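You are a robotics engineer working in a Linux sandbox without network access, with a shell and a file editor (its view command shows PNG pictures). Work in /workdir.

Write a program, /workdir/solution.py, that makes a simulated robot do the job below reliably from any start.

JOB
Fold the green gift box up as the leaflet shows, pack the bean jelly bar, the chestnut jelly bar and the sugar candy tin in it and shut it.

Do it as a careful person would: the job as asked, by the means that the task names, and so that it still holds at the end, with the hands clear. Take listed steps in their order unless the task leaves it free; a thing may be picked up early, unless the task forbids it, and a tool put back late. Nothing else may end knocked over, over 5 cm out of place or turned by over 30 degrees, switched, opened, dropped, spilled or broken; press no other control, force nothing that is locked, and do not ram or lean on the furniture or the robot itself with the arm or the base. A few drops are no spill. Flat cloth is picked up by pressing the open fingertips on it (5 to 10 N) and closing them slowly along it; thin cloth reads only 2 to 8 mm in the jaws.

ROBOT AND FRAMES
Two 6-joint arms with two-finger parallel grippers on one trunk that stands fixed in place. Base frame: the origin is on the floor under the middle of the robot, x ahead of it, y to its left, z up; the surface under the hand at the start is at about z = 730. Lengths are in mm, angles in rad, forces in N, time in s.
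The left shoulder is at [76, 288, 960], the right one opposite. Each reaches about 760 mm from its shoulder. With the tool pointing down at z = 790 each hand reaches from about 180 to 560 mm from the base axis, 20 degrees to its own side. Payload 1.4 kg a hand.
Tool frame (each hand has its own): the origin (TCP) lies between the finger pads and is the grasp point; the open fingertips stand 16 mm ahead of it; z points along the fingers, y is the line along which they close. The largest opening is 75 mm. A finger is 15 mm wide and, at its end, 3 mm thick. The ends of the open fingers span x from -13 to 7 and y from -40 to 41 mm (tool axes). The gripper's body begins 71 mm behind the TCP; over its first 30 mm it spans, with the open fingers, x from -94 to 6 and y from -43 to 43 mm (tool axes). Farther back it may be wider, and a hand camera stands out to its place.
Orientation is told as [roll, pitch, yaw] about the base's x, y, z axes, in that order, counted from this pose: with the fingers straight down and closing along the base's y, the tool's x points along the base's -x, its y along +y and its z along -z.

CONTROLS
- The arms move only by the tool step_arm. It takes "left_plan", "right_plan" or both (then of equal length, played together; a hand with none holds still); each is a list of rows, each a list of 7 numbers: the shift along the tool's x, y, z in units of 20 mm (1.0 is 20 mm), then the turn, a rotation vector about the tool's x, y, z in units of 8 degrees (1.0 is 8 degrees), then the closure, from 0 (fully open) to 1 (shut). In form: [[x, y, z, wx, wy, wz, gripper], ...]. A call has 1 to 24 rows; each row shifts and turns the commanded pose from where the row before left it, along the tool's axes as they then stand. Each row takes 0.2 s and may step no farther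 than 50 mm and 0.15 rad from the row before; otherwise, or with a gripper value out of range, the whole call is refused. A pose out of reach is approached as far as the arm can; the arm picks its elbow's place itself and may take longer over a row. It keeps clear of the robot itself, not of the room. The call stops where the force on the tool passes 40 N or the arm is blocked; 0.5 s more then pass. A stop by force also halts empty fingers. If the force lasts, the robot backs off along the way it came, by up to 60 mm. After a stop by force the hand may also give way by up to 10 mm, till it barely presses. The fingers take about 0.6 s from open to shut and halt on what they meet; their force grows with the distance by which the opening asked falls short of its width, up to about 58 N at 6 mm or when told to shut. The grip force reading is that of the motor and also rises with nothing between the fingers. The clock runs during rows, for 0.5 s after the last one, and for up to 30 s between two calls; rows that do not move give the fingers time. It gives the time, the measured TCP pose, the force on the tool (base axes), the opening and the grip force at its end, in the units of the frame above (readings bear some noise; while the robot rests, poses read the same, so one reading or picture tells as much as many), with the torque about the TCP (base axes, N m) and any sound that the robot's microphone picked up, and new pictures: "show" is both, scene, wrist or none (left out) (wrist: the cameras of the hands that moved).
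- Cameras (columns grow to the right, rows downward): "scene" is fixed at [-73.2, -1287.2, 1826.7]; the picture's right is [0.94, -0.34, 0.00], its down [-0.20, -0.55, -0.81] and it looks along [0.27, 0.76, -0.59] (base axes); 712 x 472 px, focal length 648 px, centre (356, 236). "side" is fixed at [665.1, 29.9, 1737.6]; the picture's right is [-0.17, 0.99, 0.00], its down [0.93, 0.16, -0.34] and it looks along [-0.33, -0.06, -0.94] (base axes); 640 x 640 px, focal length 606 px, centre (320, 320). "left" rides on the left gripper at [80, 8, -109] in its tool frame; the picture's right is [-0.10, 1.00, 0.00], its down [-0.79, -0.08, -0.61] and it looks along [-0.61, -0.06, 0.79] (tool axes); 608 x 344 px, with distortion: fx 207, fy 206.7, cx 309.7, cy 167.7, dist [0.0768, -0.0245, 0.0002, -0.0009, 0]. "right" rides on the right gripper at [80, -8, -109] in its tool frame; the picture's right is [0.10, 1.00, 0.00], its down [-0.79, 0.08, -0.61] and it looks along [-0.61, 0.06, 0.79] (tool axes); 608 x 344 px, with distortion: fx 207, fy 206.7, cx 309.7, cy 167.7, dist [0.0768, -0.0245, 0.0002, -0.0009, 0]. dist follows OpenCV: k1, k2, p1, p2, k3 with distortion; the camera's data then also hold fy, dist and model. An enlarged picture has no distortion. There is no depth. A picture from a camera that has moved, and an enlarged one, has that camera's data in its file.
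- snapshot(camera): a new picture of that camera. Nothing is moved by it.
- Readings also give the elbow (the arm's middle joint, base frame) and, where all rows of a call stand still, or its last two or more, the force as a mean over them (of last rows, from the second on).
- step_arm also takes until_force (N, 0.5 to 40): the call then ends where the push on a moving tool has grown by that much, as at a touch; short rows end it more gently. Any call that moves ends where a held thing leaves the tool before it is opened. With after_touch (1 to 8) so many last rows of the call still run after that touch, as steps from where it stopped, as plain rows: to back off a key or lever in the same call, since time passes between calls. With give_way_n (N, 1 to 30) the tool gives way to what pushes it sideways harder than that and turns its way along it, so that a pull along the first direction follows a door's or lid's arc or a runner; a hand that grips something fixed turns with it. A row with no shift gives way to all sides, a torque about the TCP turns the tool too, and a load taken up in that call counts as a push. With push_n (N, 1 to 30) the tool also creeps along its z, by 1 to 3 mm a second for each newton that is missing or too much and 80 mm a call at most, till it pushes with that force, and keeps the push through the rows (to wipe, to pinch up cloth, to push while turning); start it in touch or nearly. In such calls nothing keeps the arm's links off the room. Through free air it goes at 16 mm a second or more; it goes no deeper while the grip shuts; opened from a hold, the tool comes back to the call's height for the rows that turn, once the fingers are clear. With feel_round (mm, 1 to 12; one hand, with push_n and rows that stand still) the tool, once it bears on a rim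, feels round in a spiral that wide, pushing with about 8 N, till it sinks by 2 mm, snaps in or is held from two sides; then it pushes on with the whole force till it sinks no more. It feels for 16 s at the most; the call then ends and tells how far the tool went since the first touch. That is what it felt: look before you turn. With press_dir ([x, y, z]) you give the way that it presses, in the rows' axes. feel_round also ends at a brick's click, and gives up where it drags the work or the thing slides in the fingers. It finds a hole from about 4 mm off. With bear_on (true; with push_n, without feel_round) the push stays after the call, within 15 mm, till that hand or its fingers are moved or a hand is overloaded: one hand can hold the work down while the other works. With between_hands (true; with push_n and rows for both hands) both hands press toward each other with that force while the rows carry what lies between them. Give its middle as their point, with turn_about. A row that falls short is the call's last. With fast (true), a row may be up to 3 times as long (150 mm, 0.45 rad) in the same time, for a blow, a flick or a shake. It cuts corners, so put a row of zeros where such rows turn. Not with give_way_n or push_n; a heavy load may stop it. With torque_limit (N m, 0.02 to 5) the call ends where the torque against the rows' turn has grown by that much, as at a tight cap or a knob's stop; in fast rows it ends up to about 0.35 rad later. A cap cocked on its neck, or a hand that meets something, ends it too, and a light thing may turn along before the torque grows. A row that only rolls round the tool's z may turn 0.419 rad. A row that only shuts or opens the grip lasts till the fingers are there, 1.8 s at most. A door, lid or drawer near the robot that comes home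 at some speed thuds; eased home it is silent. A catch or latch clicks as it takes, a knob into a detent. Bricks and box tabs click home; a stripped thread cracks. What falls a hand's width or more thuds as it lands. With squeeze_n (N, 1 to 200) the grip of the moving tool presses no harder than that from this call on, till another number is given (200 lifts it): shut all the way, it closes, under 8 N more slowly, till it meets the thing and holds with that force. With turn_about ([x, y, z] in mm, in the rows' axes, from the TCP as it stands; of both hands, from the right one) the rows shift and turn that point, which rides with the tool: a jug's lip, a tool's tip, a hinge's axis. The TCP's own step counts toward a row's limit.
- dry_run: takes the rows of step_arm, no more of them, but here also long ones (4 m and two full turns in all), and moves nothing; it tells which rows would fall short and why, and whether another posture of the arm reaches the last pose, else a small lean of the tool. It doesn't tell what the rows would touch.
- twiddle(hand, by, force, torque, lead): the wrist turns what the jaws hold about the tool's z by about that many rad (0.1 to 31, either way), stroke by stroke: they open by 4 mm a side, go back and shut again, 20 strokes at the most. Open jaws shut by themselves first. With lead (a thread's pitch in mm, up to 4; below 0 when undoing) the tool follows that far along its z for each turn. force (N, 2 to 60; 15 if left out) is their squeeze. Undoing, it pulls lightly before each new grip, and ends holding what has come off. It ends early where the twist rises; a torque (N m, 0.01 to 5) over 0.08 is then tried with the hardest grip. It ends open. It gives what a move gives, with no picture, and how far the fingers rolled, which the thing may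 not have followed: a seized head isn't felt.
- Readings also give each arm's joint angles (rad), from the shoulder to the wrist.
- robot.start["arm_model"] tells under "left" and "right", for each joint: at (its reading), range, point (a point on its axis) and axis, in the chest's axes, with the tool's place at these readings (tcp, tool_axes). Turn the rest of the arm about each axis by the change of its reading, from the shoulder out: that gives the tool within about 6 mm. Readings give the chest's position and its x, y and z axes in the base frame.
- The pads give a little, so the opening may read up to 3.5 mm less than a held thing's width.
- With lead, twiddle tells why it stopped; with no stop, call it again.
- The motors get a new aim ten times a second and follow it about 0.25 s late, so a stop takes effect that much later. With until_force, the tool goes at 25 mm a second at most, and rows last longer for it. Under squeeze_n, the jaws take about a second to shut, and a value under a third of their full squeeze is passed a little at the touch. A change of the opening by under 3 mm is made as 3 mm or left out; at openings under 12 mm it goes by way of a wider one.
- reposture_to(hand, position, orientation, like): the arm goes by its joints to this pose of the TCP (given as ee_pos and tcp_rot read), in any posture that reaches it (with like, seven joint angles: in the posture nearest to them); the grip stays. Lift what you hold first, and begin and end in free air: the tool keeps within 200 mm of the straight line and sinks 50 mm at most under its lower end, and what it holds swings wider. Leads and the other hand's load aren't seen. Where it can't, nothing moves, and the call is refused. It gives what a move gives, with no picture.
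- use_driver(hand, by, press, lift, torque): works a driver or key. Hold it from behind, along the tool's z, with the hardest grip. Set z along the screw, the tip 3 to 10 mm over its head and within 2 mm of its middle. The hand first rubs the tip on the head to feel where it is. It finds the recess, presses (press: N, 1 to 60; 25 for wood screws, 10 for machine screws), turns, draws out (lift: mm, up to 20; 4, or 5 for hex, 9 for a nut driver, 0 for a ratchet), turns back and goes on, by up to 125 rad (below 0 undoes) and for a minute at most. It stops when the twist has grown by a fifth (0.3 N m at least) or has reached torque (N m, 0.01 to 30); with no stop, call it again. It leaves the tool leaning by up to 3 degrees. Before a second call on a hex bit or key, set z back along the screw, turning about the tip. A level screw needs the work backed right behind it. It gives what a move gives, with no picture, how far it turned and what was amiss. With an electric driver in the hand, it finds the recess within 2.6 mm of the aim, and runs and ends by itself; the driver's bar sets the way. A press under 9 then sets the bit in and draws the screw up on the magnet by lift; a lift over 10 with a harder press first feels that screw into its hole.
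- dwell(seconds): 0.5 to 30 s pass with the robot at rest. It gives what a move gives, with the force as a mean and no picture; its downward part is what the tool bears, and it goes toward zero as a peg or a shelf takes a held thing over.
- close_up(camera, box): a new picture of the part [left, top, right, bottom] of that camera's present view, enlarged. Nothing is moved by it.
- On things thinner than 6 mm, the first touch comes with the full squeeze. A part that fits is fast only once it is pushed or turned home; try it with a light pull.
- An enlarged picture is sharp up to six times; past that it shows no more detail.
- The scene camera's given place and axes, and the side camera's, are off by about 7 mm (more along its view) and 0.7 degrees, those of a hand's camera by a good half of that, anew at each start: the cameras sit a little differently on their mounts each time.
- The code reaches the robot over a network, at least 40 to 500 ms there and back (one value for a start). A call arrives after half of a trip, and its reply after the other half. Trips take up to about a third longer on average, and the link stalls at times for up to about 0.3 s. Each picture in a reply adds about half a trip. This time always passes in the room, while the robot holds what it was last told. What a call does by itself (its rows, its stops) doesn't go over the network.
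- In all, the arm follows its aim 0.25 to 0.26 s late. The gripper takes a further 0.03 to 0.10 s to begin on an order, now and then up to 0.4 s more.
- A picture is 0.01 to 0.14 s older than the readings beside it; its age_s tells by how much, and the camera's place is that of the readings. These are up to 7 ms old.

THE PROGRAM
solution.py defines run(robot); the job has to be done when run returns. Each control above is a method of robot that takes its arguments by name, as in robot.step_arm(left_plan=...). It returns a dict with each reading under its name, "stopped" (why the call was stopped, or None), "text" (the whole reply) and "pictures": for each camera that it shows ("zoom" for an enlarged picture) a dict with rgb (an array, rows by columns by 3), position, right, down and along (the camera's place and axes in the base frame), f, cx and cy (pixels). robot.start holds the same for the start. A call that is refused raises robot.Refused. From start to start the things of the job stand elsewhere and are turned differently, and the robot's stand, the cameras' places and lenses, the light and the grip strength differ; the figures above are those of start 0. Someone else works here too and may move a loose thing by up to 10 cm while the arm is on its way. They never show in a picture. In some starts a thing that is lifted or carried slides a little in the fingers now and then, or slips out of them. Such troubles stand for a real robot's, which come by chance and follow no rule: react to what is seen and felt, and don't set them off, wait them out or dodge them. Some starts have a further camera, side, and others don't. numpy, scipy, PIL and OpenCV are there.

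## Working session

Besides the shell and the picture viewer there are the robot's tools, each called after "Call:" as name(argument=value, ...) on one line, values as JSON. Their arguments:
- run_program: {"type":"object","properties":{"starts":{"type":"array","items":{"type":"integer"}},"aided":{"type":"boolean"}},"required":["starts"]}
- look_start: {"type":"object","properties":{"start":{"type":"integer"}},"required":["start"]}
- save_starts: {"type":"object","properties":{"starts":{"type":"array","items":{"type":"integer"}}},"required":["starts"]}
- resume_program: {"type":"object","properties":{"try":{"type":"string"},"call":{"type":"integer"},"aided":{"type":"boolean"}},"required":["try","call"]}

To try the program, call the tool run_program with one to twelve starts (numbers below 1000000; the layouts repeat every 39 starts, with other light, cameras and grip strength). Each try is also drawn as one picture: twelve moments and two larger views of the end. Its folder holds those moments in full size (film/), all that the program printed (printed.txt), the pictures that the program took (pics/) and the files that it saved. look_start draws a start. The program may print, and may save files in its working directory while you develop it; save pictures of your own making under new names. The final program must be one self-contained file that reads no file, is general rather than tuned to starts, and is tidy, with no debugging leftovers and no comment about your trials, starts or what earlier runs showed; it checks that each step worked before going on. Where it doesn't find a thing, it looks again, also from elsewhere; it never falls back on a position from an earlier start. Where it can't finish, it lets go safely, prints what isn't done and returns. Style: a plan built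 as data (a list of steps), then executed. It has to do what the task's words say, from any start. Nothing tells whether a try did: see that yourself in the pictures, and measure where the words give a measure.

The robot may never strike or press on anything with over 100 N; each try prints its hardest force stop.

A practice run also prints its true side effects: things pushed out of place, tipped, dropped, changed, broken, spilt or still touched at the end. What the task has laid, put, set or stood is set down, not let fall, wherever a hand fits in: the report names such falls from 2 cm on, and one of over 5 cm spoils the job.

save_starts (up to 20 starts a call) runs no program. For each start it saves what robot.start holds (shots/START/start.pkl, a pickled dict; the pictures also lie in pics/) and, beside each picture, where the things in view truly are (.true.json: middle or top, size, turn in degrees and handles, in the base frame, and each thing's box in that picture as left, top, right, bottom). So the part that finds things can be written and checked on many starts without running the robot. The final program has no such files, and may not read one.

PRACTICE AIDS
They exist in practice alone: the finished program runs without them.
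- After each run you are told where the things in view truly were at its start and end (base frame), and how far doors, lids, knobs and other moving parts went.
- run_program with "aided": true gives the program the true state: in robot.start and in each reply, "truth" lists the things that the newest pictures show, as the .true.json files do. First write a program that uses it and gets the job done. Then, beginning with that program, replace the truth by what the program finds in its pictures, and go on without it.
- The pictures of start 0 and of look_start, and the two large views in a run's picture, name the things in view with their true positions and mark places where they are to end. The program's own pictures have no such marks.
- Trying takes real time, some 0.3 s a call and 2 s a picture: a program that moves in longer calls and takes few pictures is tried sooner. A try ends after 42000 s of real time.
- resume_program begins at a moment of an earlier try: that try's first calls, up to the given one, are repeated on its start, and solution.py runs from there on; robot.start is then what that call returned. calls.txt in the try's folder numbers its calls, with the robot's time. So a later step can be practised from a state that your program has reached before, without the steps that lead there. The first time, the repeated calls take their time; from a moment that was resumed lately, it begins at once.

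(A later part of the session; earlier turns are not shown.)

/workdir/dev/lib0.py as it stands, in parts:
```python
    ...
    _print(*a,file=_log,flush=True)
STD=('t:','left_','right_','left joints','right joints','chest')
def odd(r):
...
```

```bash
cd /workdir && cat src/f_rig.py src/b_arm.py
```

```text
# ---------------------------------------------------------------- moving and looking

class Halted(Exception):
    """A move was cut short."""


# A place for a point of the tool, with the tool's axes, the jaws' gap and the force to push with.
Aim = namedtuple("Aim", "place axes gap force point")


def aim(base, place, yaw=0.0, lean=(0, 0), gap=0.0, force=(0, 0, 0), finger=0):
    """An aim given in the frame base; lean tips the wrist toward its x and y, finger picks a pad by its side."""
    axes = turn(np.radians([-lean[1], lean[0], 0])) @ rz(yaw) @ DOWN
    return Aim(carry(base, place), base[:3, :3] @ axes, gap, base[:3, :3] @ vec(*force), TIP + (0, finger * gap / 2, 0))


def tool_frame(target):
    return frame(target.place - target.axes @ target.point, target.axes)


def blend(a, b, t):
    mixed = Aim(*(x + (y - x) * t for x, y in zip(a, b)))
    angles = [Rotation.from_matrix(target.axes @ DOWN).as_euler("XYZ") for target in (a, b)]
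    return mixed._replace(axes=Rotation.from_euler("XYZ", angles[0] + (angles[1] - angles[0]) * t).as_matrix() @ DOWN)


def raised(target, height):
    """The same aim without its push, at least that high over the table."""
    return target._replace(place=vec(*target.place[:2], max(target.place[2], TABLE + height)), force=np.zeros(3))


def lifted(target, height):
    return target._replace(place=target.place + height * UP)


def moved(motion, target):
    return target._replace(place=carry(motion, target.place), axes=motion[:3, :3] @ target.axes)


def through(target, place):
    """The same pose, with its force acting through another place."""
    return target._replace(place=place, point=target.point + (place - target.place) @ target.axes)


def row(step, gap):
    return np.r_[step[:3, 3] / 20, np.degrees(rotvec(step[:3, :3])) / 8, np.clip(1 - gap / JAWS, 0, 1)].tolist()


WORLD = frame((0, 0, TABLE))


class Rig:
    """The robot, moved by where its hands truly are."""

    def __init__(self, robot):
        self.robot, self.reply = robot, robot.start
        self.arms = {hand: Arm(hand, robot.start) for hand in HANDS}
        self.aims = {hand: self.reached(hand) for hand in HANDS}
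        self.clicks = 0

    def joints(self, hand):
        return backward(hand, read_frame(self.reply, hand))

    def tool(self, hand):
        return self.arms[hand].tool(self.joints(hand))

    def gap(self, hand):
        return float(np.clip(self.reply[hand + "_grip_width"], 0, JAWS))

    def reached(self, hand):
        T = self.tool(hand)
        return Aim(carry(T, TIP), T[:3, :3], self.gap(hand), np.zeros(3), TIP)

    def eased(self, hand, target):
        """The target, leaned as little as it takes to bring it within the arm's reach."""
        leans = [(0, 0)] + [(size * x, size * y) for size in range(5, 41, 5) for x, y in ((-1, 0), (0, 1), (0, -1), (1, 0))]
        options = (target._replace(axes=turn(np.radians([-y, x, 0])) @ target.axes) for x, y in leans)
        return next((option for option in options if self.room(hand, option) > 1), target)

    def room(self, hand, target):
        return self.arms[hand].room(tool_frame(target), target.force, target.point)

    def motors(self, hand, target):
        return self.arms[hand].motors(tool_frame(target), target.force, target.point)

    def bulk(self, hand, target):
        """The room that an arm takes up at that aim, but for the fingertips."""
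        points = hand_cloud(round(target.gap))
        return np.vstack([carry(tool_frame(target), points[points[:, 2] < -10]), arm_cloud(hand, self.motors(hand, target))])

    def clearance(self, paths):
        """How near the arms come to each other between the first and the last but one of these aims."""
        nearest = 30
        for stage, t in product(range(len(next(iter(paths.values()))) - 2), np.linspace(0.15, 0.85, 6)):
            left, right = (self.bulk(hand, blend(*paths[hand][stage:stage + 2], t) if hand in paths else self.aims[hand]) for hand in HANDS)
            nearest = min(nearest, cKDTree(left).query(right, distance_upper_bound=30)[0].min())
        return round(nearest)

    def postures(self, hand, place, force, obstacles):
        """The easy ways for the shut fingers to press on a place while the hand keeps clear of the obstacles, easiest first."""
        tree = cKDTree(obstacles)

        def merit(yaw, lean):
            target = aim(frame(), place, yaw, lean, 0, force)
            target = target._replace(point=TIP - (6, 2, 0) * np.tanh(8 * target.axes[2]))  # the tips' lowest corner
            points = self.bulk(hand, target)
            clear = min(tree.query(points, distance_upper_bound=25)[0].min(), points[:, 2].min() - TABLE, 25)
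            return min(clear - 10, 3 * self.room(hand, target)) + clear / 5 - np.hypot(*lean) / 8 - abs(yaw) / 40, target

        s = HANDS[hand]
        choices = product(s * np.arange(-90, 61, 30), product((-20, -10, 0, 10), s * np.arange(0, 41, 10)))
        options = sorted((merit(*choice) for choice in choices), key=lambda option: -option[0])
        return [target for score, target in options if score > options[0][0] - 18]

    def arms_meet(self, paths):
        """Whether the robot would halt short of these aims to keep its arms apart."""
        plans = {}
        for hand, path in paths.items():
            poses = [self.arms[hand].command] + [forward(hand, self.motors(hand, target)) for target in path]
            plans[hand + "_plan"] = [row(inverse(a) @ b, JAWS) for a, b in zip(poses, poses[1:])]
        try:
            return "other arm" in self.robot.dry_run(**plans)["text"]
        except self.robot.Refused:
            return False

    def row_count(self, hand, a, b, speed):
        swing = np.abs(backward(hand, tool_frame(b)) - backward(hand, tool_frame(a)))
        seconds = max(np.linalg.norm(b.place - a.place) / speed,
                      np.linalg.norm(rotvec(a.axes.T @ b.axes)) / 0.6, swing[5] / 0.6, swing[:3].max() / 0.7,
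                      np.linalg.norm(b.force - a.force) / 15, abs(b.gap - a.gap) / (2 * speed))
        return max(1, int(np.ceil(seconds / 0.2)))

    def rows(self, hand, targets):
        arm, rows, before = self.arms[hand], [], self.motors(hand, self.aims[hand])
        for target in targets:
            q = self.motors(hand, target)
            arm.heading = np.clip(arm.heading + (q - before) / FRICTION, -1, 1)
            step = inverse(arm.command) @ forward(hand, q + FRICTION * arm.heading)
            step = frame(capped(step[:3, 3], 49), turn(capped(rotvec(step[:3, :3]), 0.148)))
            rows.append(row(step, target.gap))
            arm.command, before = arm.command @ step, q
        return rows

    def move(self, paths, speed=120.0, carrying=False, **options):
        """Take each hand through its aims, together; neither card that slides out of the jaws nor one jolt ends the move."""
        tracks = {hand: [] for hand in paths}
        for stage in zip(*paths.values()):
            starts = [tracks[hand][-1] if tracks[hand] else self.aims[hand] for hand in paths]
            count = max(self.row_count(*leg, speed) for leg in zip(paths, starts, stage))
            for hand, a, b in zip(paths, starts, stage):
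                tracks[hand] += [blend(a, b, (k + 1) / count) for k in range(count)]
        length, done, restarts = len(next(iter(tracks.values()))), 0, 0
        while done < length:
            count = int(np.ceil((length - done) / np.ceil((length - done) / 21)))
            stop = self.play({hand: track[done:done + count] for hand, track in tracks.items()}, options)
            if stop:
                restarts += 1 if "held thing" in stop else 3 if "passed its limit" in stop else 9
                if carrying or restarts > 5:
                    raise Halted(stop)
                count = int(np.clip(int(re.search(r"row (\d+)", stop)[1]) - 2, 0, count - 1))
                self.aims.update({hand: track[done + count] for hand, track in tracks.items()})
            done += count

    def play(self, tracks, options):
        """Send one call's worth of aims; returns why it was cut short, if it was."""
        plans = {}
        for hand, track in tracks.items():
            targets = [blend(self.aims[hand], track[0], 0.35)] + track
            targets[-1:] = [blend(targets[-2], targets[-1], t) for t in (0.6, 0.9, 1)]
            plans[hand + "_plan"] = self.rows(hand, targets)
            self.aims[hand] = targets[-1]
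        try:
            self.reply = self.robot.step_arm(**plans, **options)
        except self.robot.Refused as refusal:
            self.reply = {**self.reply, "text": "", "stopped": str(refusal)}
        self.clicks += "click" in self.reply["text"]
        short = sum(float(mm) + 100 * float(rad) for mm, rad in re.findall(r"short by ([\d.]+) mm and ([\d.]+) rad", self.reply["text"]))
        stop = self.reply["stopped"] or ("a pose was out of reach" if short > 25 else None)
        for hand in tracks:
            self.arms[hand].adrift |= bool(stop or short)
            if stop:
                self.arms[hand].command = read_frame(self.reply, hand)
        return stop

    def anchor(self, hand):
        """In free air, make the robot's own command equal to the one that is kept here."""
        arm = self.arms[hand]
        if arm.adrift:
            angles = Rotation.from_matrix(arm.command[:3, :3] @ DOWN).as_euler("xyz")
            try:
                self.reply = self.robot.reposture_to(hand=hand, position=arm.command[:3, 3].tolist(),
                                                     orientation=angles.tolist(), like=self.reply[hand + "_joint angles"])
                arm.adrift = False
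            except self.robot.Refused:
                pass

    def wait(self, seconds):
        self.reply = self.robot.dwell(seconds=seconds)
        self.clicks += "click" in self.reply["text"]

    def view(self, hand, margin=3):
        """A picture from that hand's camera, with the hands masked."""
        arm = self.arms[hand]
        view = View(self.robot.snapshot(camera=hand)["pictures"][hand])
        view.hand, view.joints = hand, backward(hand, view.camera @ inverse(arm.read_mount))
        view.camera = arm.tool(view.joints) @ arm.mount()
        for other in HANDS:
            own = other == hand
            pieces = hand_pieces(self.gap(other)) + ([] if own else [corners((-20, 100), (-22, 22), (-150, -95))])
            for piece in pieces:
                view.hide(carry(arm.tool(view.joints) if own else self.tool(other), piece), margin if own else 2 * margin)
        if self.aims[hand].force.any():
            view.doubt = 3 * view.doubt
        return view


# ---------------------------------------------------------------- the arms

UPPER_ARM, FOREARM, WRIST, BEND = 264.0, 252.24, 74.0, np.radians(13.76)
TOOL = vec(44, 0, 166.3)
JOINT_LOW = np.radians([-140, -86, 25, -84, -84, -114])
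JOINT_HIGH = np.radians([140, 116, 170, 84, 84, 114])
CHEST_FRONT, CHEST_BOTTOM = 185.0, 810.0
SHOULDERS = {hand: vec(80, 290 * s) for hand, s in HANDS.items()}
SHOULDER_TORQUE = 6200.0  # N mm; with more, the shoulder lags so far that the arm counts as blocked
STIFFNESS = vec(80, 80, 80, 10, 10, 10) * 1000.0


def arm_chain(hand, q):
    """The tool's frame, and a point on each joint's axis with that axis."""
    heading = turn([0, 0, q[0]])
    pitch = q[1] + q[2] + q[3]
    along = lambda angle: heading @ vec(np.sin(angle), 0, np.cos(angle))
    foot = vec(60, 300 * HANDS[hand], 960)
    shoulder = foot + 20 * heading[:, 0]
    elbow = shoulder + UPPER_ARM * along(q[1])
    cuff = elbow + FOREARM * along(q[1] + q[2] - BEND)
    wrist = cuff + WRIST * along(pitch)
    R4 = heading @ turn([0, pitch - np.pi, 0])
    R5 = R4 @ turn([q[4], 0, 0])
    R = R5 @ turn([0, 0, q[5]]) @ DOWN
    points = np.array([foot, shoulder, elbow, cuff, wrist, wrist])
    axes = np.array([heading[:, 2], heading[:, 1], heading[:, 1], heading[:, 1], R4[:, 0], R5[:, 2]])
    return frame(wrist + R @ TOOL, R), points, axes


def forward(hand, q):
    return arm_chain(hand, q)[0]


def backward(hand, T):
    w = carry(T, -TOOL) - vec(60, 300 * HANDS[hand], 960)
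    heading = np.arctan2(w[1], w[0])
    pitch, q4, q5 = Rotation.from_matrix(turn([0, 0, -heading]) @ T[:3, :3] @ DOWN).as_euler("YXZ")
    pitch += np.pi
    r, z = np.hypot(w[0], w[1]) - 20 - WRIST * np.sin(pitch), w[2] - WRIST * np.cos(pitch)
    elbow = np.arccos(np.clip((r * r + z * z - UPPER_ARM ** 2 - FOREARM ** 2) / (2 * UPPER_ARM * FOREARM), -1, 1))
    shoulder = np.arctan2(r, z) - np.arctan2(FOREARM * np.sin(elbow), UPPER_ARM + FOREARM * np.cos(elbow))
    return vec(heading, shoulder, elbow + BEND, pitch - shoulder - elbow - BEND, q4, q5)


SAG = np.radians([0, 0.07, 0.04, 0.35, 0.4, 0])
PLAY = np.radians([0, 0, 0, 0.09, 0.06, 0])
FRICTION = np.radians([0.1, 0.27, 0.22, 0.09, 0.14, 0.15])
TIP = vec(1, 0, 16)
JAWS = 75.0


def droop(hand, q):
    """How far the links hang beyond their motors under their own weight."""
    T, points, axes = arm_chain(hand, q)
    centres = np.vstack([(points[1:4] + points[2:5]) / 2, carry(T, [(-44, 0, -150), (-40, 0, -90)])])
    levers = centres[:, None] - points
    torques = (axes[:, 1] * levers[..., 0] - axes[:, 0] * levers[..., 1]) * np.tri(5, 6, 1)
    torque = vec(1.2, 0.9, 0.45, 0.35, 0.6) @ torques * 0.00981
    return SAG * (torque - vec(0, 8.5, 4.2, 0, 0, 0)) + PLAY * np.tanh(torque / 0.05)


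def read_frame(reply, hand):
    return frame(reply[hand + "_ee_pos"], Rotation.from_euler("xyz", reply[hand + "_tcp_rot"]).as_matrix() @ DOWN)


def camera_frame(picture):
    axes = np.array([picture["right"], picture["down"], picture["along"]]).T
    return frame(picture["position"], Rotation.from_matrix(axes).as_matrix())


def corners(xs, ys, zs):
    return np.array([(x, y, z) for x in xs for y in ys for z in zs], float)


HAND_RIM = np.vstack([corners((-94, 7), (-44, 44), (-101, -62)), corners((-75, -13), (-31, 31), (-200, -140)),
                      corners((95,), (-20, 20), (-135, -95))])


def hand_pieces(gap):
    """The gripper as convex pieces, in tool axes."""
    sections = [((-5, 7), 3, 17), ((-24, 7), 8, -11), ((-60, 7), 26, -52), ((-90, 7), 29, -74)]
    pieces = [corners((-94, 7), (-44, 44), (-101, -62)), corners((-75, -13), (-31, 31), (-200, -101))]
    for s in (-1, 1):
        rings = [corners(xs, (s * gap / 2, s * (gap / 2 + thick)), [z]) for xs, thick, z in sections]
        pieces += [np.vstack(pair) for pair in zip(rings, rings[1:])]
    return pieces


CAMERA_PIECES = [corners((68, 95), (-20, 20), (-128, -98)), corners((-20, 70), (-8, 8), (-150, -125))]


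@lru_cache(maxsize=None)
def hand_cloud(gap):
    """Points all through the gripper and its camera, in tool axes."""
    t = np.linspace(0, 1, 7)[:, None, None, None]
    points = np.vstack([(p[:, None] * t + p * (1 - t)).reshape(-1, 3) for p in hand_pieces(gap) + CAMERA_PIECES])
    return points[np.unique(np.round(points / 7), axis=0, return_index=True)[1]]


BALL = unit(np.delete(corners(*[(-1, 0, 1)] * 3), 13, 0))


def arm_cloud(hand, q):
    """Points over the links and the wrist's motors."""
    _, (_, shoulder, elbow, cuff, wrist, _), axes = arm_chain(hand, q)
    balls = [(centre, 53) for end in (shoulder, cuff) for centre in np.linspace(elbow, end, 9)] + [(elbow, 64)]
    balls += [(centre, 40) for centre in np.linspace(wrist, wrist + 68 * axes[4], 3)]
    return np.vstack([centre + radius * BALL for centre, radius in balls])


class Arm:
    """One arm, with the errors that lie between its readings and the truth."""

    def __init__(self, hand, reply):
        self.hand = hand
        self.errors = np.zeros(15)  # joint offsets, shift of the foot, shift and turn of the camera
        self.command = read_frame(reply, hand)
        self.read_mount = inverse(self.command) @ camera_frame(reply["pictures"][hand])
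        self.heading = np.zeros(6)
        self.adrift = True

    def tool(self, q, errors=None):
        e = self.errors if errors is None else errors
        return frame(e[6:9]) @ forward(self.hand, q + e[:6] + droop(self.hand, q))

    def mount(self, errors=None):
        e = self.errors if errors is None else errors
        return self.read_mount @ frame(e[9:12], turn(e[12:15]))

    def motors(self, T, force=np.zeros(3), point=TIP):
        """The motor angles that bring the tool to T and make it push with that force at that point."""
        q = backward(self.hand, frame(-self.errors[6:9]) @ T)
        reached, points, axes = arm_chain(self.hand, q)
        torque = np.cross(axes, carry(reached, point) - points) @ force
        q = q - self.errors[:6]
        return q - droop(self.hand, q) + torque * (1 / STIFFNESS + SAG / 1000)

    def room(self, T, force=np.zeros(3), point=TIP):
        """How many degrees the joints are from their limits at T, or how many mm the hand is from the chest."""
        q = np.array([self.motors(T), self.motors(T, force, point)])
        rim = carry(T, HAND_RIM)
        chest = np.maximum(rim[:, 0] - CHEST_FRONT, CHEST_BOTTOM - rim[:, 2])
        return min(np.degrees(np.minimum(q - JOINT_LOW, JOINT_HIGH - q)).min(), chest.min())
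```

```bash
cd /workdir && sed -i "s/^STD=('t:',/STD=('hardest','t:',/" dev/harness.py && for f in runs/076_*/log.txt; do awk '!(/hardest press/ && seen[substr($0,index($0,"hardest"))]++)' $f > /tmp/x && cp /tmp/x $f; done; cat src/i_fold.py; ./m.sh 076_start15 120 157
```

```text
# ---------------------------------------------------------------- folding

# A line on the table in the bench frame, with the hand that works across it and how that hand is turned.
Line = namedtuple("Line", "hand point outward yaw tilt")
# A hand's path; steer, if given, yields it piece by piece, according to where the hand has got to.
Stroke = namedtuple("Stroke", "path speed hold steer", defaults=[0, None])


def underside(radius, fold):
    """A point under a flap that is folded so far, as out from its crease + up * 1j."""
    return (radius - 0.5j * CARD) * cis(fold) + 0.5j * CARD


def braced(pin, path):
    """The aims with which a pinning finger leans against the other hand's pushes."""
    return [pin._replace(force=pin.force - 0.55 * target.force * (1, 1, 0)) for target in path]


class Job(Packer):
    levelled = False

    def bent(self, name, least):
        return self.folds[name] >= least

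    def stationed(self, index, tolerance):
        """Whether the box lies at that station, to within so many mm and half as many degrees."""
        offset = inverse(self.stations[index]) @ self.box
        return np.hypot(offset[0, 3] / 2, offset[1, 3]) < tolerance and abs(yaw_of(offset)) < tolerance / 2

    def overhangs(self, line, length):
        """Whether an edge so far out from the line juts out over the table's."""
        return carry(self.bench, vec(*line.point, 0) + length * vec(*line.outward, 0))[0] < self.front

    def liftable(self, line, name, length):
        """Whether a finger can get under that flap."""
        return self.bent(name, 6) or self.overhangs(line, length)

    def lid_lifted(self):
        """Whether a finger can get under the lid's flap."""
        return carry(panel_frames(frame(), self.folds)["lid flap"], (241, 0, 0))[2] > 8

    def place(self, index, wall):
        """Bring the box nearer to that station: by the wall if it stands, else by its face."""
        poses = between(level(self.box), self.stations[index])
        if self.bent("right side", 70):
            self.alone(wall.hand, self.handling(wall, [[pose @ inverse(poses[0]) for pose in poses]]))
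        else:
            poses = poses[:len(poses) // 2 + 1] if len(poses) > 9 else poses
            self.slide(poses)
        self.note_box(poses[-1])

    def slide(self, poses):
        """With a fingertip of each hand on the flat blank, slide and turn it through these poses."""
        paths = {}
        for hand, spot in zip(HANDS, slide_spots(poses, self.front)):
            places = np.array([carry(pose, spot) for pose in poses]) - (0, 0, TABLE)
            drags = 2.2 * unit(np.gradient(places, axis=0) + 1e-6)
            paths[hand] = [self.rig.eased(hand, aim(WORLD, place, 0, (-5, 18 * HANDS[hand]), 0, drag + (0, 0, -5)))
                           for place, drag in zip(places, drags)]
        self.travel(**{hand: raised(path[0], 12) for hand, path in paths.items()})
        self.move(40, **{hand: [path[0]._replace(force=-5 * UP)] for hand, path in paths.items()})
        goals = {hand: self.rig.reached(hand).place + path[-1].place - path[0].place for hand, path in paths.items()}
        self.move(60, **paths)
        lags = {hand: np.clip(goal - self.rig.reached(hand).place, -15, 15) * (1, 1, 0) for hand, goal in goals.items()}
        self.move(30, **{hand: [path[-1]._replace(place=path[-1].place + lags[hand])] for hand, path in paths.items()})
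        self.move(40, **{hand: [path[-1]._replace(force=-5 * UP), raised(path[-1], 12)] for hand, path in paths.items()})

    def work(self, hand, strokes, spot, shapes=(), press=18, before=0):
        """Pin the card at spot with the other hand while this one makes its strokes, so many of them before the pin is set."""
        rig, holder = self.rig, OTHER[hand]
        strokes = [stroke._replace(path=[rig.eased(hand, target) for target in stroke.path]) for stroke in strokes]
        keys = [target for stroke in strokes for target in stroke.path[::2] + stroke.path[-1:]][:24]
        arm = [rig.bulk(hand, target) for target in keys]
        card = [blank_cloud(*shape) for shape in [(self.box, self.folds), *shapes][before:]]
        card += [] if self.leaflet is None else [carry(self.leaflet, LEAFLET)]
        place = carry(self.bench, (*spot, CARD)[:3])
        press = min(press, SHOULDER_TORQUE / np.linalg.norm(place[:2] - SHOULDERS[holder]))
        lift = 35 if before else 14
        pins = rig.postures(holder, place, -press * UP, np.vstack(arm + [points - lift * UP for points in (arm[0], arm[-1])] + card))
        pin = next((pin for pin in pins if not rig.arms_meet({hand: keys, holder: [lifted(raised(pin, 0), lift)] + braced(pin, keys[1:])})), pins[0])
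        touch, above = raised(pin, 0), lifted(raised(pin, 0), lift)
        self.travel(**{hand: strokes[0].path[0], holder: above})
        for k, (path, speed, hold, steer) in enumerate(strokes):
            if k == before:
                self.move(50, **{holder: [touch, pin]})
            for piece in steer() if steer else [path]:
                counter = braced(pin, piece) if k >= before else [above] * len(piece)
                self.move(speed, **{hand: [rig.eased(hand, target) for target in piece], holder: counter})
            if hold:
                rig.wait(hold)
        self.move(50, **{holder: [touch, above]})

    def pad(self, line, place, lean, gap, force=0j, finger=1):
        """An aim for the outer (1) or inner (-1) finger pad; place and force are given as out from the line + up * 1j."""
        outward = vec(*line.outward, 0)
        side = finger * np.sign(rz(line.yaw)[:, 1] @ outward)
        return self.at(vec(*line.point, place.imag) + place.real * outward, line.yaw,
                       (lean * outward - line.tilt * rz(line.yaw)[:, 0])[:2], gap, force.real * outward + force.imag * UP, side)

    def heave(self, line, length, spot, angle, bite):
        """Pin a lying flap and lift the far edge of the blank by friction, so that the flap's crease takes a set."""
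        jutting = self.overhangs(line, length)

        def pose(fold, inward, onward, clear=0.0):
            lean = 8 - 0.6 * fold
            force = complex(-inward, max(onward, 0) if jutting else onward) * cis(fold)
            return self.pad(line, underside(length + clear, fold) - 7 * jutting * cis(90 - lean), lean, 64, force)

        load = 0.2 + 200 / length
        hinge = about(carry(self.bench, (*line.point, 0)), turn(self.bench[:3, :3] @ np.cross((*line.outward, 0), UP) * np.radians(angle)))
        self.work(line.hand, [
            Stroke([raised(pose(0, 0, 0, 6), 12), pose(0, 0, -3, 4), pose(0, bite + 1, -4), pose(0, bite, -3)], 40),
            Stroke([pose(fold, bite, load * min(1, fold / 13)) for fold in (0.3, 1, 3, *np.linspace(8, angle, 6))], 45),
            Stroke([pose(2 * angle / 3, bite, load), pose(angle / 3, bite, 0), pose(angle / 3, 0, 0), pose(angle / 3, 0, 0, 20)], 80),
        ], spot, [(hinge @ self.box, self.folds)])

    def alone(self, hand, strokes):
        """Make strokes with one hand while the other stays out of the way."""
        self.park(OTHER[hand])
        self.travel(**{hand: self.rig.eased(hand, strokes[0].path[0])})
        for path, speed, hold, _ in strokes:
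            self.move(speed, **{hand: [self.rig.eased(hand, target) for target in path]})
            if hold:
                self.rig.wait(hold)

    def handling(self, wall, legs, follow=1.0):
        """Strokes that pinch a standing wall, take it through each leg's motions and let go."""
        def pose(motion, gap, height=20):
            target = self.pad(wall, height * 1j, 0, gap, finger=0)
            return target._replace(place=carry(motion, target.place), axes=turn(follow * rotvec(motion[:3, :3])) @ target.axes)

        still, shut, last = frame(), CARD - 2.2, legs[-1][-1]
        return ([Stroke([pose(still, 44, 55), pose(still, 44), pose(still, shut)], 50, 0.5)]
                + [Stroke([pose(motion, shut) for motion in leg], 60, 0.5) for leg in legs]
                + [Stroke([pose(last, 30), pose(last, 30, 60)], 70)])

    def rock(self, wall, name, spot, angle, follow=0.7):
        """Tip the box by a standing wall over the crease of a flap that stays down, so that the crease takes a set."""
        pivot, axis = carry(self.box, PANELS[name][1]), -self.box[:3, :3] @ np.radians(PANELS[name][2])
        legs = [[about(pivot, turn(tip * axis)) for tip in tips] for tips in (np.linspace(0, angle, 6), np.linspace(angle, 5, 4))]
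        self.work(wall.hand, self.handling(wall, legs, follow), spot, [(legs[0][-1] @ self.box, self.folds)], 14)

    def sweep(self, line, name, length, torque, spot, end, hold=0, scoop=15, gap=64):
        """Put a finger, leaning by scoop, under a flap that stands off the table and fold the flap to end."""
        aloft = name == "lid flap" and self.folds[name] < 15
        start, overlap, floor = 18 if aloft else self.folds[name], max(13, length / 8), 3.5
        if self.overhangs(line, length):
            scoop, floor = 25, -12
        elif start < 11 and length < 50:
            end, hold = 52, 0  # with so little hold on the flap, it is only loosened further

        def pose(fold, clear=0.0, load=1.0, ground=floor):
            """The edge clings to the pad till the flap is steep; only then can the finger slide down on it."""
            lean = np.interp(fold, (20, 75), (scoop, 15))
            lever = np.interp(fold, (75 - lean, 90 - lean), (length, length - overlap))
            slant = cis(max(fold, 90 - lean))
            first, most = (min((underside(length, part).imag - ground) / slant.imag, overlap) for part in (start, fold))
            depth = min(most, np.interp(fold + scoop, (65, 90), (max(first, length / 8), overlap)))
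            rise = min(80 - fold, lean + 5) if fold < 90 - lean else 90 - fold
            force = load * torque / (lever * cis(fold + rise).imag)
            return self.pad(line, underside(length, fold) - depth * slant + clear, lean, gap, -force * cis(-rise))

        def miss(target):
            offset = self.bench[:3, :3].T @ (carry(self.rig.tool(line.hand), target.point) - target.place)
            return complex(offset[:2] @ line.outward, offset[2])

        def steer():
            ground = floor + 0.5 + (np.clip(miss(entry).imag, -3, 4) if grounded else 0)
            fold, load, folds = start, 0.9, np.arange(start, 181, 2)
            for _ in range(16):
                goal = min(end, fold + 20)
                yield [pose(part, 0, load, ground) for part in (fold + 3, (fold + goal) / 2, goal)]
                fold = min(folds, key=lambda part: abs(miss(pose(part, 0, 0, ground))))
                load = np.clip(load + (goal - fold) * min(length, 60) ** 2 / (1500 * torque), 0.2, 1.8)
                if fold > end - 4:
                    break

        back, away, entry = min(end, 100), scoop * 2 / 3, pose(start, 0 if aloft else 6, 0)
        grounded = floor > 0 and entry.place[2] < TABLE + 4
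        self.work(line.hand, [
            Stroke([raised(pose(start, away + 2, 0), 14), raised(pose(start, away, 0), floor + 5), raised(entry, floor + 5),
                    raised(entry, floor + 4), entry._replace(force=-2 * grounded * UP)], 40),
            Stroke([pose(fold) for fold in np.linspace(start, end, 20)], max(30, length / 3), hold, steer),
            Stroke([pose(fold, 0, load) for fold, load in zip(np.linspace(end, back, 4), (0.5, 0.4, 0.3, 0.2))]
                   + [pose(back - 25, 8, 0), raised(pose(back - 25, 12, 0), length + 15)], 60),
        ], spot, [(self.box, {**self.folds, "back wall": 0, name: fold}) for fold in (min(end, 90), end)], before=int(aloft))

    def tuck(self, hand, name, spot, end, hold=0):
        """Swing a standing ear inward, pushing low on it with the flat or the back of the shut fingers."""
        u, v = np.sign(PANELS[name][1][:2])
        upright = {**self.folds, PANELS[name][0]: 86}

        def pose(most, fold, clear=0.0, force=1.1):
            T = inverse(self.bench) @ panel_frames(self.box, {**upright, name: fold})[name]
            outward = unit(vec(*-T[:2, 2], 0))
            yaw = -u * np.clip(v * (fold - 90), 0, most)
            back, flat = rz(yaw).T[:2]
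            place = carry(T, (u * 94, v * 94, 0)) + outward * (7 * abs(outward @ back) + 3.5 * abs(outward @ flat) + clear)
            return self.at(place, yaw, (3 * outward + 12 * (outward @ flat) * flat)[:2], 0, -force * outward)

        start = self.folds[name]
        most = max((65, 55, 45, 35), key=lambda most: min(1.5, *(self.rig.room(hand, pose(most, fold)) for fold in (start, end))))
        self.work(hand, [
            Stroke([pose(most, start - 15, 12, 0)] + [pose(most, fold) for fold in np.linspace(start, end, 17)], 40, hold),
            Stroke([pose(most, end - 20, 0, 0.7), pose(most, 100, 0, 0), pose(most, 80, 4, 0), raised(pose(most, 80, 6, 0), 60)], 60),
        ], spot, [(self.box, {**self.folds, name: end})], 14)

    def roll(self, line, spot):
        """Raise the front wall, bend the inner wall over it with one finger and pinch it home against the other."""
        wall, bend = self.folds["front wall"], self.folds["wall top"] + self.folds["inner wall"]

        def pose(wall, bend, push, clear=0.0):
            way, top = wall + bend, underside(40.9, wall)
            lean = np.interp(way, (60, 130, 180, 210), (35, 20, 18, 0))
            edge = 40.9 * cis(wall) + 6.9 * cis(wall + min(0.8 * bend, 90)) + underside(39.4, way)
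            tip = edge - min(13, edge.imag - 3) * cis(max(way, 101 - lean)) + np.interp(way, (120, 180), (3, 0)) + clear
            gap = np.interp(bend, (0, 30, 80, 120), (-6, 10, 6, 0)) + (top - tip).real / cis(lean).real
            force = push * cis(90 + max(way, 90))
            return self.pad(line, tip, lean, max(gap, 0), complex(min(force.real, 0), force.imag), -1)

        def astride(gap, outer=CARD / 2, force=0j):
            return self.pad(line, outer - gap + 9j, 0, gap, force, -1)

        over = [(90, 12, 2.5), (90, 26, 4.5), (90, 45, 5.2), (90, 60, 5.6), (90, 75, 6), (90, 90, 7)]
        down = [(86, 75, 3.5), (88, 90, 6), (88, 100, 7), (89, 115, 7.5), (90, 130, 8.5)]
        if bend < 45:
            passes = [[(fold, bend, 1) for fold in np.linspace(wall + 12, 90, 8)] + [stage for stage in over if stage[1] > bend],
                      [(86, 70, 2), (80, 50, 0)]]
        else:
            down = [stage for stage in down if stage[1] >= min(bend + 15, 130)]
            passes = [np.linspace((wall, bend, 0.5), (down[0][0], down[0][1] - 10, 4), 6)]
        paths = [[pose(*stage) for stage in stages] for stages in (*passes, down)]
        paths[0][:0] = pose(wall, bend, 0, 12), pose(wall, bend, 0)
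        paths[-1] += astride(28, force=-8j), astride(24, force=-2j)
        self.rig.clicks = 0
        self.work(line.hand, list(map(Stroke, paths, (40, 30, 25))), spot,
                  [(self.box, {**self.folds, "front wall": 90, "wall top": top, "inner wall": 0}) for top in (45, 90)])
        self.park(OTHER[line.hand])
        self.move(20, **{line.hand: [astride(6, -0.5)] * 8 + [astride(26, 6.5)]})
        self.seat(line, False)

    def seat(self, line, afresh=True):
        """Pinch the rolled wall while the other hand presses on its crown, then open the pinch: the tabs click home."""
        rig, hand, presser = self.rig, line.hand, OTHER[line.hand]
        pinch, wide = (self.pad(line._replace(point=(45, line.point[1])), outer - gap + 14j, 0, gap, 0j, -1)
                       for gap, outer in ((6, -0.5), (26, 6.5)))
        place = carry(self.bench, (np.clip(self.front + 24 - self.bench[0, 3], -62, -25), 56, 46))
        force = min(20, SHOULDER_TORQUE / np.linalg.norm(place[:2] - SHOULDERS[presser]))
        presses = rig.postures(presser, place, -force * UP, np.vstack([rig.bulk(hand, target) for target in (pinch, raised(wide, 56))]))
        press = next((press for press in presses if not rig.arms_meet({hand: [pinch] * 2, presser: [raised(press, 58), press]})), presses[0])
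        if afresh:
            self.park(presser)
            self.travel(**{hand: raised(wide, 56)})
        self.move(40, **{hand: [wide, pinch, pinch]})
        if rig.gap(hand) < 7:
            raise Halted("the rolled wall is not in the jaws")
        self.travel(**{presser: raised(press, 58)})
        for _ in range(4):
            self.move(40, {"squeeze_n": 6}, **{hand: [pinch] * 3})
            self.move(40, **{presser: [raised(press, 0), press, press]})
            self.move(40, **{hand: [pinch._replace(force=-10 * UP)] * 4})
            self.move(40, {"squeeze_n": 200}, **{hand: [pinch, wide]})
            if rig.clicks:
                break
            self.move(40, **{presser: [raised(press, 52)]})
        if rig.clicks:
            homes = {hand: rig.eased(hand, self.at((45, 52, 45), 0, (0, 0), 0, -22 * UP)), presser: press._replace(place=place - 2 * self.bench[:3, 1])}
            self.move(60, **{hand: [raised(wide, 55), raised(homes[hand], 55)], presser: [raised(press, 52), raised(homes[presser], 52)]})
            self.move(40, **{hand: [raised(home, 0), home] for hand, home in homes.items()})
            rig.wait(6)
        self.move(60, **{hand: [raised(target, 0), raised(target, 60)] for hand, target in rig.aims.items()})

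    def rolled(self):
        return self.folds["front wall"] > 70 and self.folds["wall top"] + self.folds["inner wall"] > 135

    def shut(self, line):
        """Lower the lid with one finger while the next backs the box; the other hand pins the box, then tucks the flap in."""
        rig, hand, helper = self.rig, line.hand, OTHER[line.hand]
        wall, lid, flap = (self.folds[name] for name in ("back wall", "lid", "lid flap"))

        def on_lid(wall, lid, push, clear=0.0):
            way = wall + lid
            overlap, slant = np.interp(way, (50, 80, 135), (16, 20, 48.7)), cis(max(way, 68))
            tip = 40.8 * cis(wall) + underside(108.7, way) - overlap * slant + np.interp(way, (120, 155), (3, 0))
            return self.pad(line, tip + clear, 37, 68, push * slant * cis(108), -1)

        def astride(lid, push, backing=0.0):
            target = self.pad(line, 2.3 + 30j, 34 - 0.9 * (lid - 66), 68, complex(-backing, -push))
            return through(target, self.pad(line, -57 + 30j, 0, 0).place)

        def on_flap(lid, fold, push, clear=0.0):
            way = 90 + lid + fold
            tip = 40.8j + 108.7 * cis(90 + lid) + underside(21, way) - (clear + 1.5) * cis(way + 90)
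            return self.pad(line, tip, -52, 0, push * cis(way + 95), 0)

        def pin(push=0.0):
            return self.pad(line, -114.5 + 45j, -42, 0, push + 0.7 - 15j, 0)

        def lid_height():
            return carry(rig.tool(hand), swing[0].point)[2] - TABLE

        swing = ([on_lid(wall, lid, 0, 20)] + [on_lid(fold, lid + 5, 1.3) for fold in np.linspace(wall, 90, 7)]
                 + [on_lid(90, fold, 3.2) for fold in np.linspace(lid + 12, 63, 9)])
        self.travel(**{hand: swing[0], helper: raised(pin(), 58)})
        self.folds.update({"back wall": 50, "lid": 45})  # as the lid will stand if it springs back
        self.move(30, **{helper: [raised(pin(), 0), pin()]})
        self.move(55, **{hand: swing, helper: [pin(np.linalg.norm(target.force[:2])) for target in swing]})
        aside = [raised(pin(), 47), self.pad(line, -144 + 52j, -52, 0, 0j, 0), self.pad(line, -142 + 90j, -52, 0, 0j, 0), on_flap(62, flap, 0, 6)]
        self.move(40, **{hand: [astride(62, 1.6)] * 4, helper: aside})
        firm = np.interp(flap, (52, 75), (5, 3.9))
        for part in ([(62, flap, 0.6), (62, flap + 8, 1.5), (62, 80, 0.6 * firm), (62, 92, 0.85 * firm)],
                     [(62, 102, 0.95 * firm)], [(63, 110, firm)], [(69, 108, 0.95 * firm), (76, 104, 0.9 * firm)]):
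            trim = np.clip((rig.aims[helper].place - rig.reached(helper).place)[2], -9, 5)
            targets = [lifted(on_flap(*stage), trim) for stage in part]
            self.move(15, **{helper: targets, hand: [astride(stage[0], np.interp(stage[0], (62, 69), (0.8, 3.5)), 0.85 * np.linalg.norm(target.force[:2]))
                                                     for stage, target in zip(part, targets)]})
        self.move(20, **{helper: [on_flap(76, 95, 0), on_flap(74, 80, 0, 25)], hand: [astride(79, 4)] * 2})
        for push in (4.5, 5, 6, 7):
            if not 48.5 < lid_height() < 58:
                break
            self.move(20, **{hand: [astride(79, push)]})
        if lid_height() < 52:
            rig.wait(10)
        self.move(20, **{hand: [astride(79, 2), astride(79, 0), astride(70, 0)]})
        self.move(40, **{hand: [self.pad(line, 8 + 75j, 20, 68), self.pad(line, 130 + 110j, 20, 68)]})

    def level_lid(self, hand):
        """Press the lid down with one finger till the other rests on the front wall."""
        press = self.at((0, 48.5, 45), 0, (0, 0), 11, -7 * UP)
        self.alone(hand, [Stroke([raised(press, 90), raised(press, 0), press], 30, 20), Stroke([raised(press, 0), raised(press, 70)], 20)])
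        self.levelled = True

    def lowered(self, least):
        return self.folds["back wall"] + self.folds["lid"] > least

    def is_shut(self):
        return self.levelled and self.lowered(174)


120 l at [-25 103 53] aim [-25 102 56] f[0 0 0] F[0 1 0] g63 | r at [26 -6 -1] aim [25 0 3] f[0 0 -13] F[2 -2 17] g0
121 r at [23 -1 15] aim [25 0 17] f[0 0 0] F[0 1 -1] g0
126 r at [28 -107 3] aim [25 -103 3] f[0 0 -14] F[2 -1 20] g0
127 l at [-24 80 18] aim [-25 83 20] f[0 0 0] F[0 0 1] g2 | r at [28 -106 3] aim [25 -103 3] f[0 0 -14] F[1 -1 19] g0
 !! 129 the right forearm leant on something, up to 40 N
 !! 129 hardest press of base, trunk or arm so far: 39 N
 !! 129 stopped in row 18 (right hand): the arm was blocked (forearm on the other arm); the commanded pose is now the measured one
 !! 130 right hand out of reach, approached as far as the arm can: row 3 (row 3: the arm would meet the other arm; short by 6.0 mm and 0.0 rad)
 !! 130 stopped in row 4 (left hand): the arm was blocked (hand on the other arm); the commanded pose is now the measured one
131 l at [-50 26 130] aim [-50 25 129] f[0 0 0] F[1 0 -1] g22 | r at [16 -91 68] aim [16 -90 70] f[0 0 0] F[1 0 -1] g20
139 l at [-134 0 4] aim [-130 0 3] f[0 0 -5] F[-1 1 9] g0 | r at [114 -65 3] aim [110 -60 3] f[0 0 -5] F[0 -2 7] g0
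140 l at [-113 23 4] aim [-104 34 3] f[1 2 -5] F[-3 -4 6] g0 | r at [114 -88 3] aim [110 -91 3] f[0 -2 -5] F[1 3 6] g0
141 l at [-107 31 3] aim [-99 44 3] f[1 2 -5] F[-4 -5 8] g0 | r at [114 -95 3] aim [110 -100 3] f[0 -2 -5] F[1 4 5] g0
142 l at [-103 34 12] aim [-104 34 12] f[0 0 0] F[0 0 -1] g0 | r at [111 -90 12] aim [110 -91 12] f[0 0 0] F[0 3 -3] g0
147 r at [29 -106 2] aim [25 -103 3] f[0 0 -14] F[0 0 19] g0
148 l at [-26 81 19] aim [-25 83 20] f[0 0 0] F[-1 -1 1] g3 | r at [29 -106 2] aim [25 -103 3] f[0 0 -14] F[1 -2 18] g0
 !! 150 the right forearm leant on something, up to 30 N
 !! 150 stopped in row 19 (right hand): the arm was blocked (forearm on the other arm); the commanded pose is now the measured one
151 l at [-54 21 135] aim [-56 24 134] f[0 0 0] F[0 0 0] g13 | r at [17 -100 62] aim [10 -92 70] f[0 0 0] F[1 0 -1] g10
```

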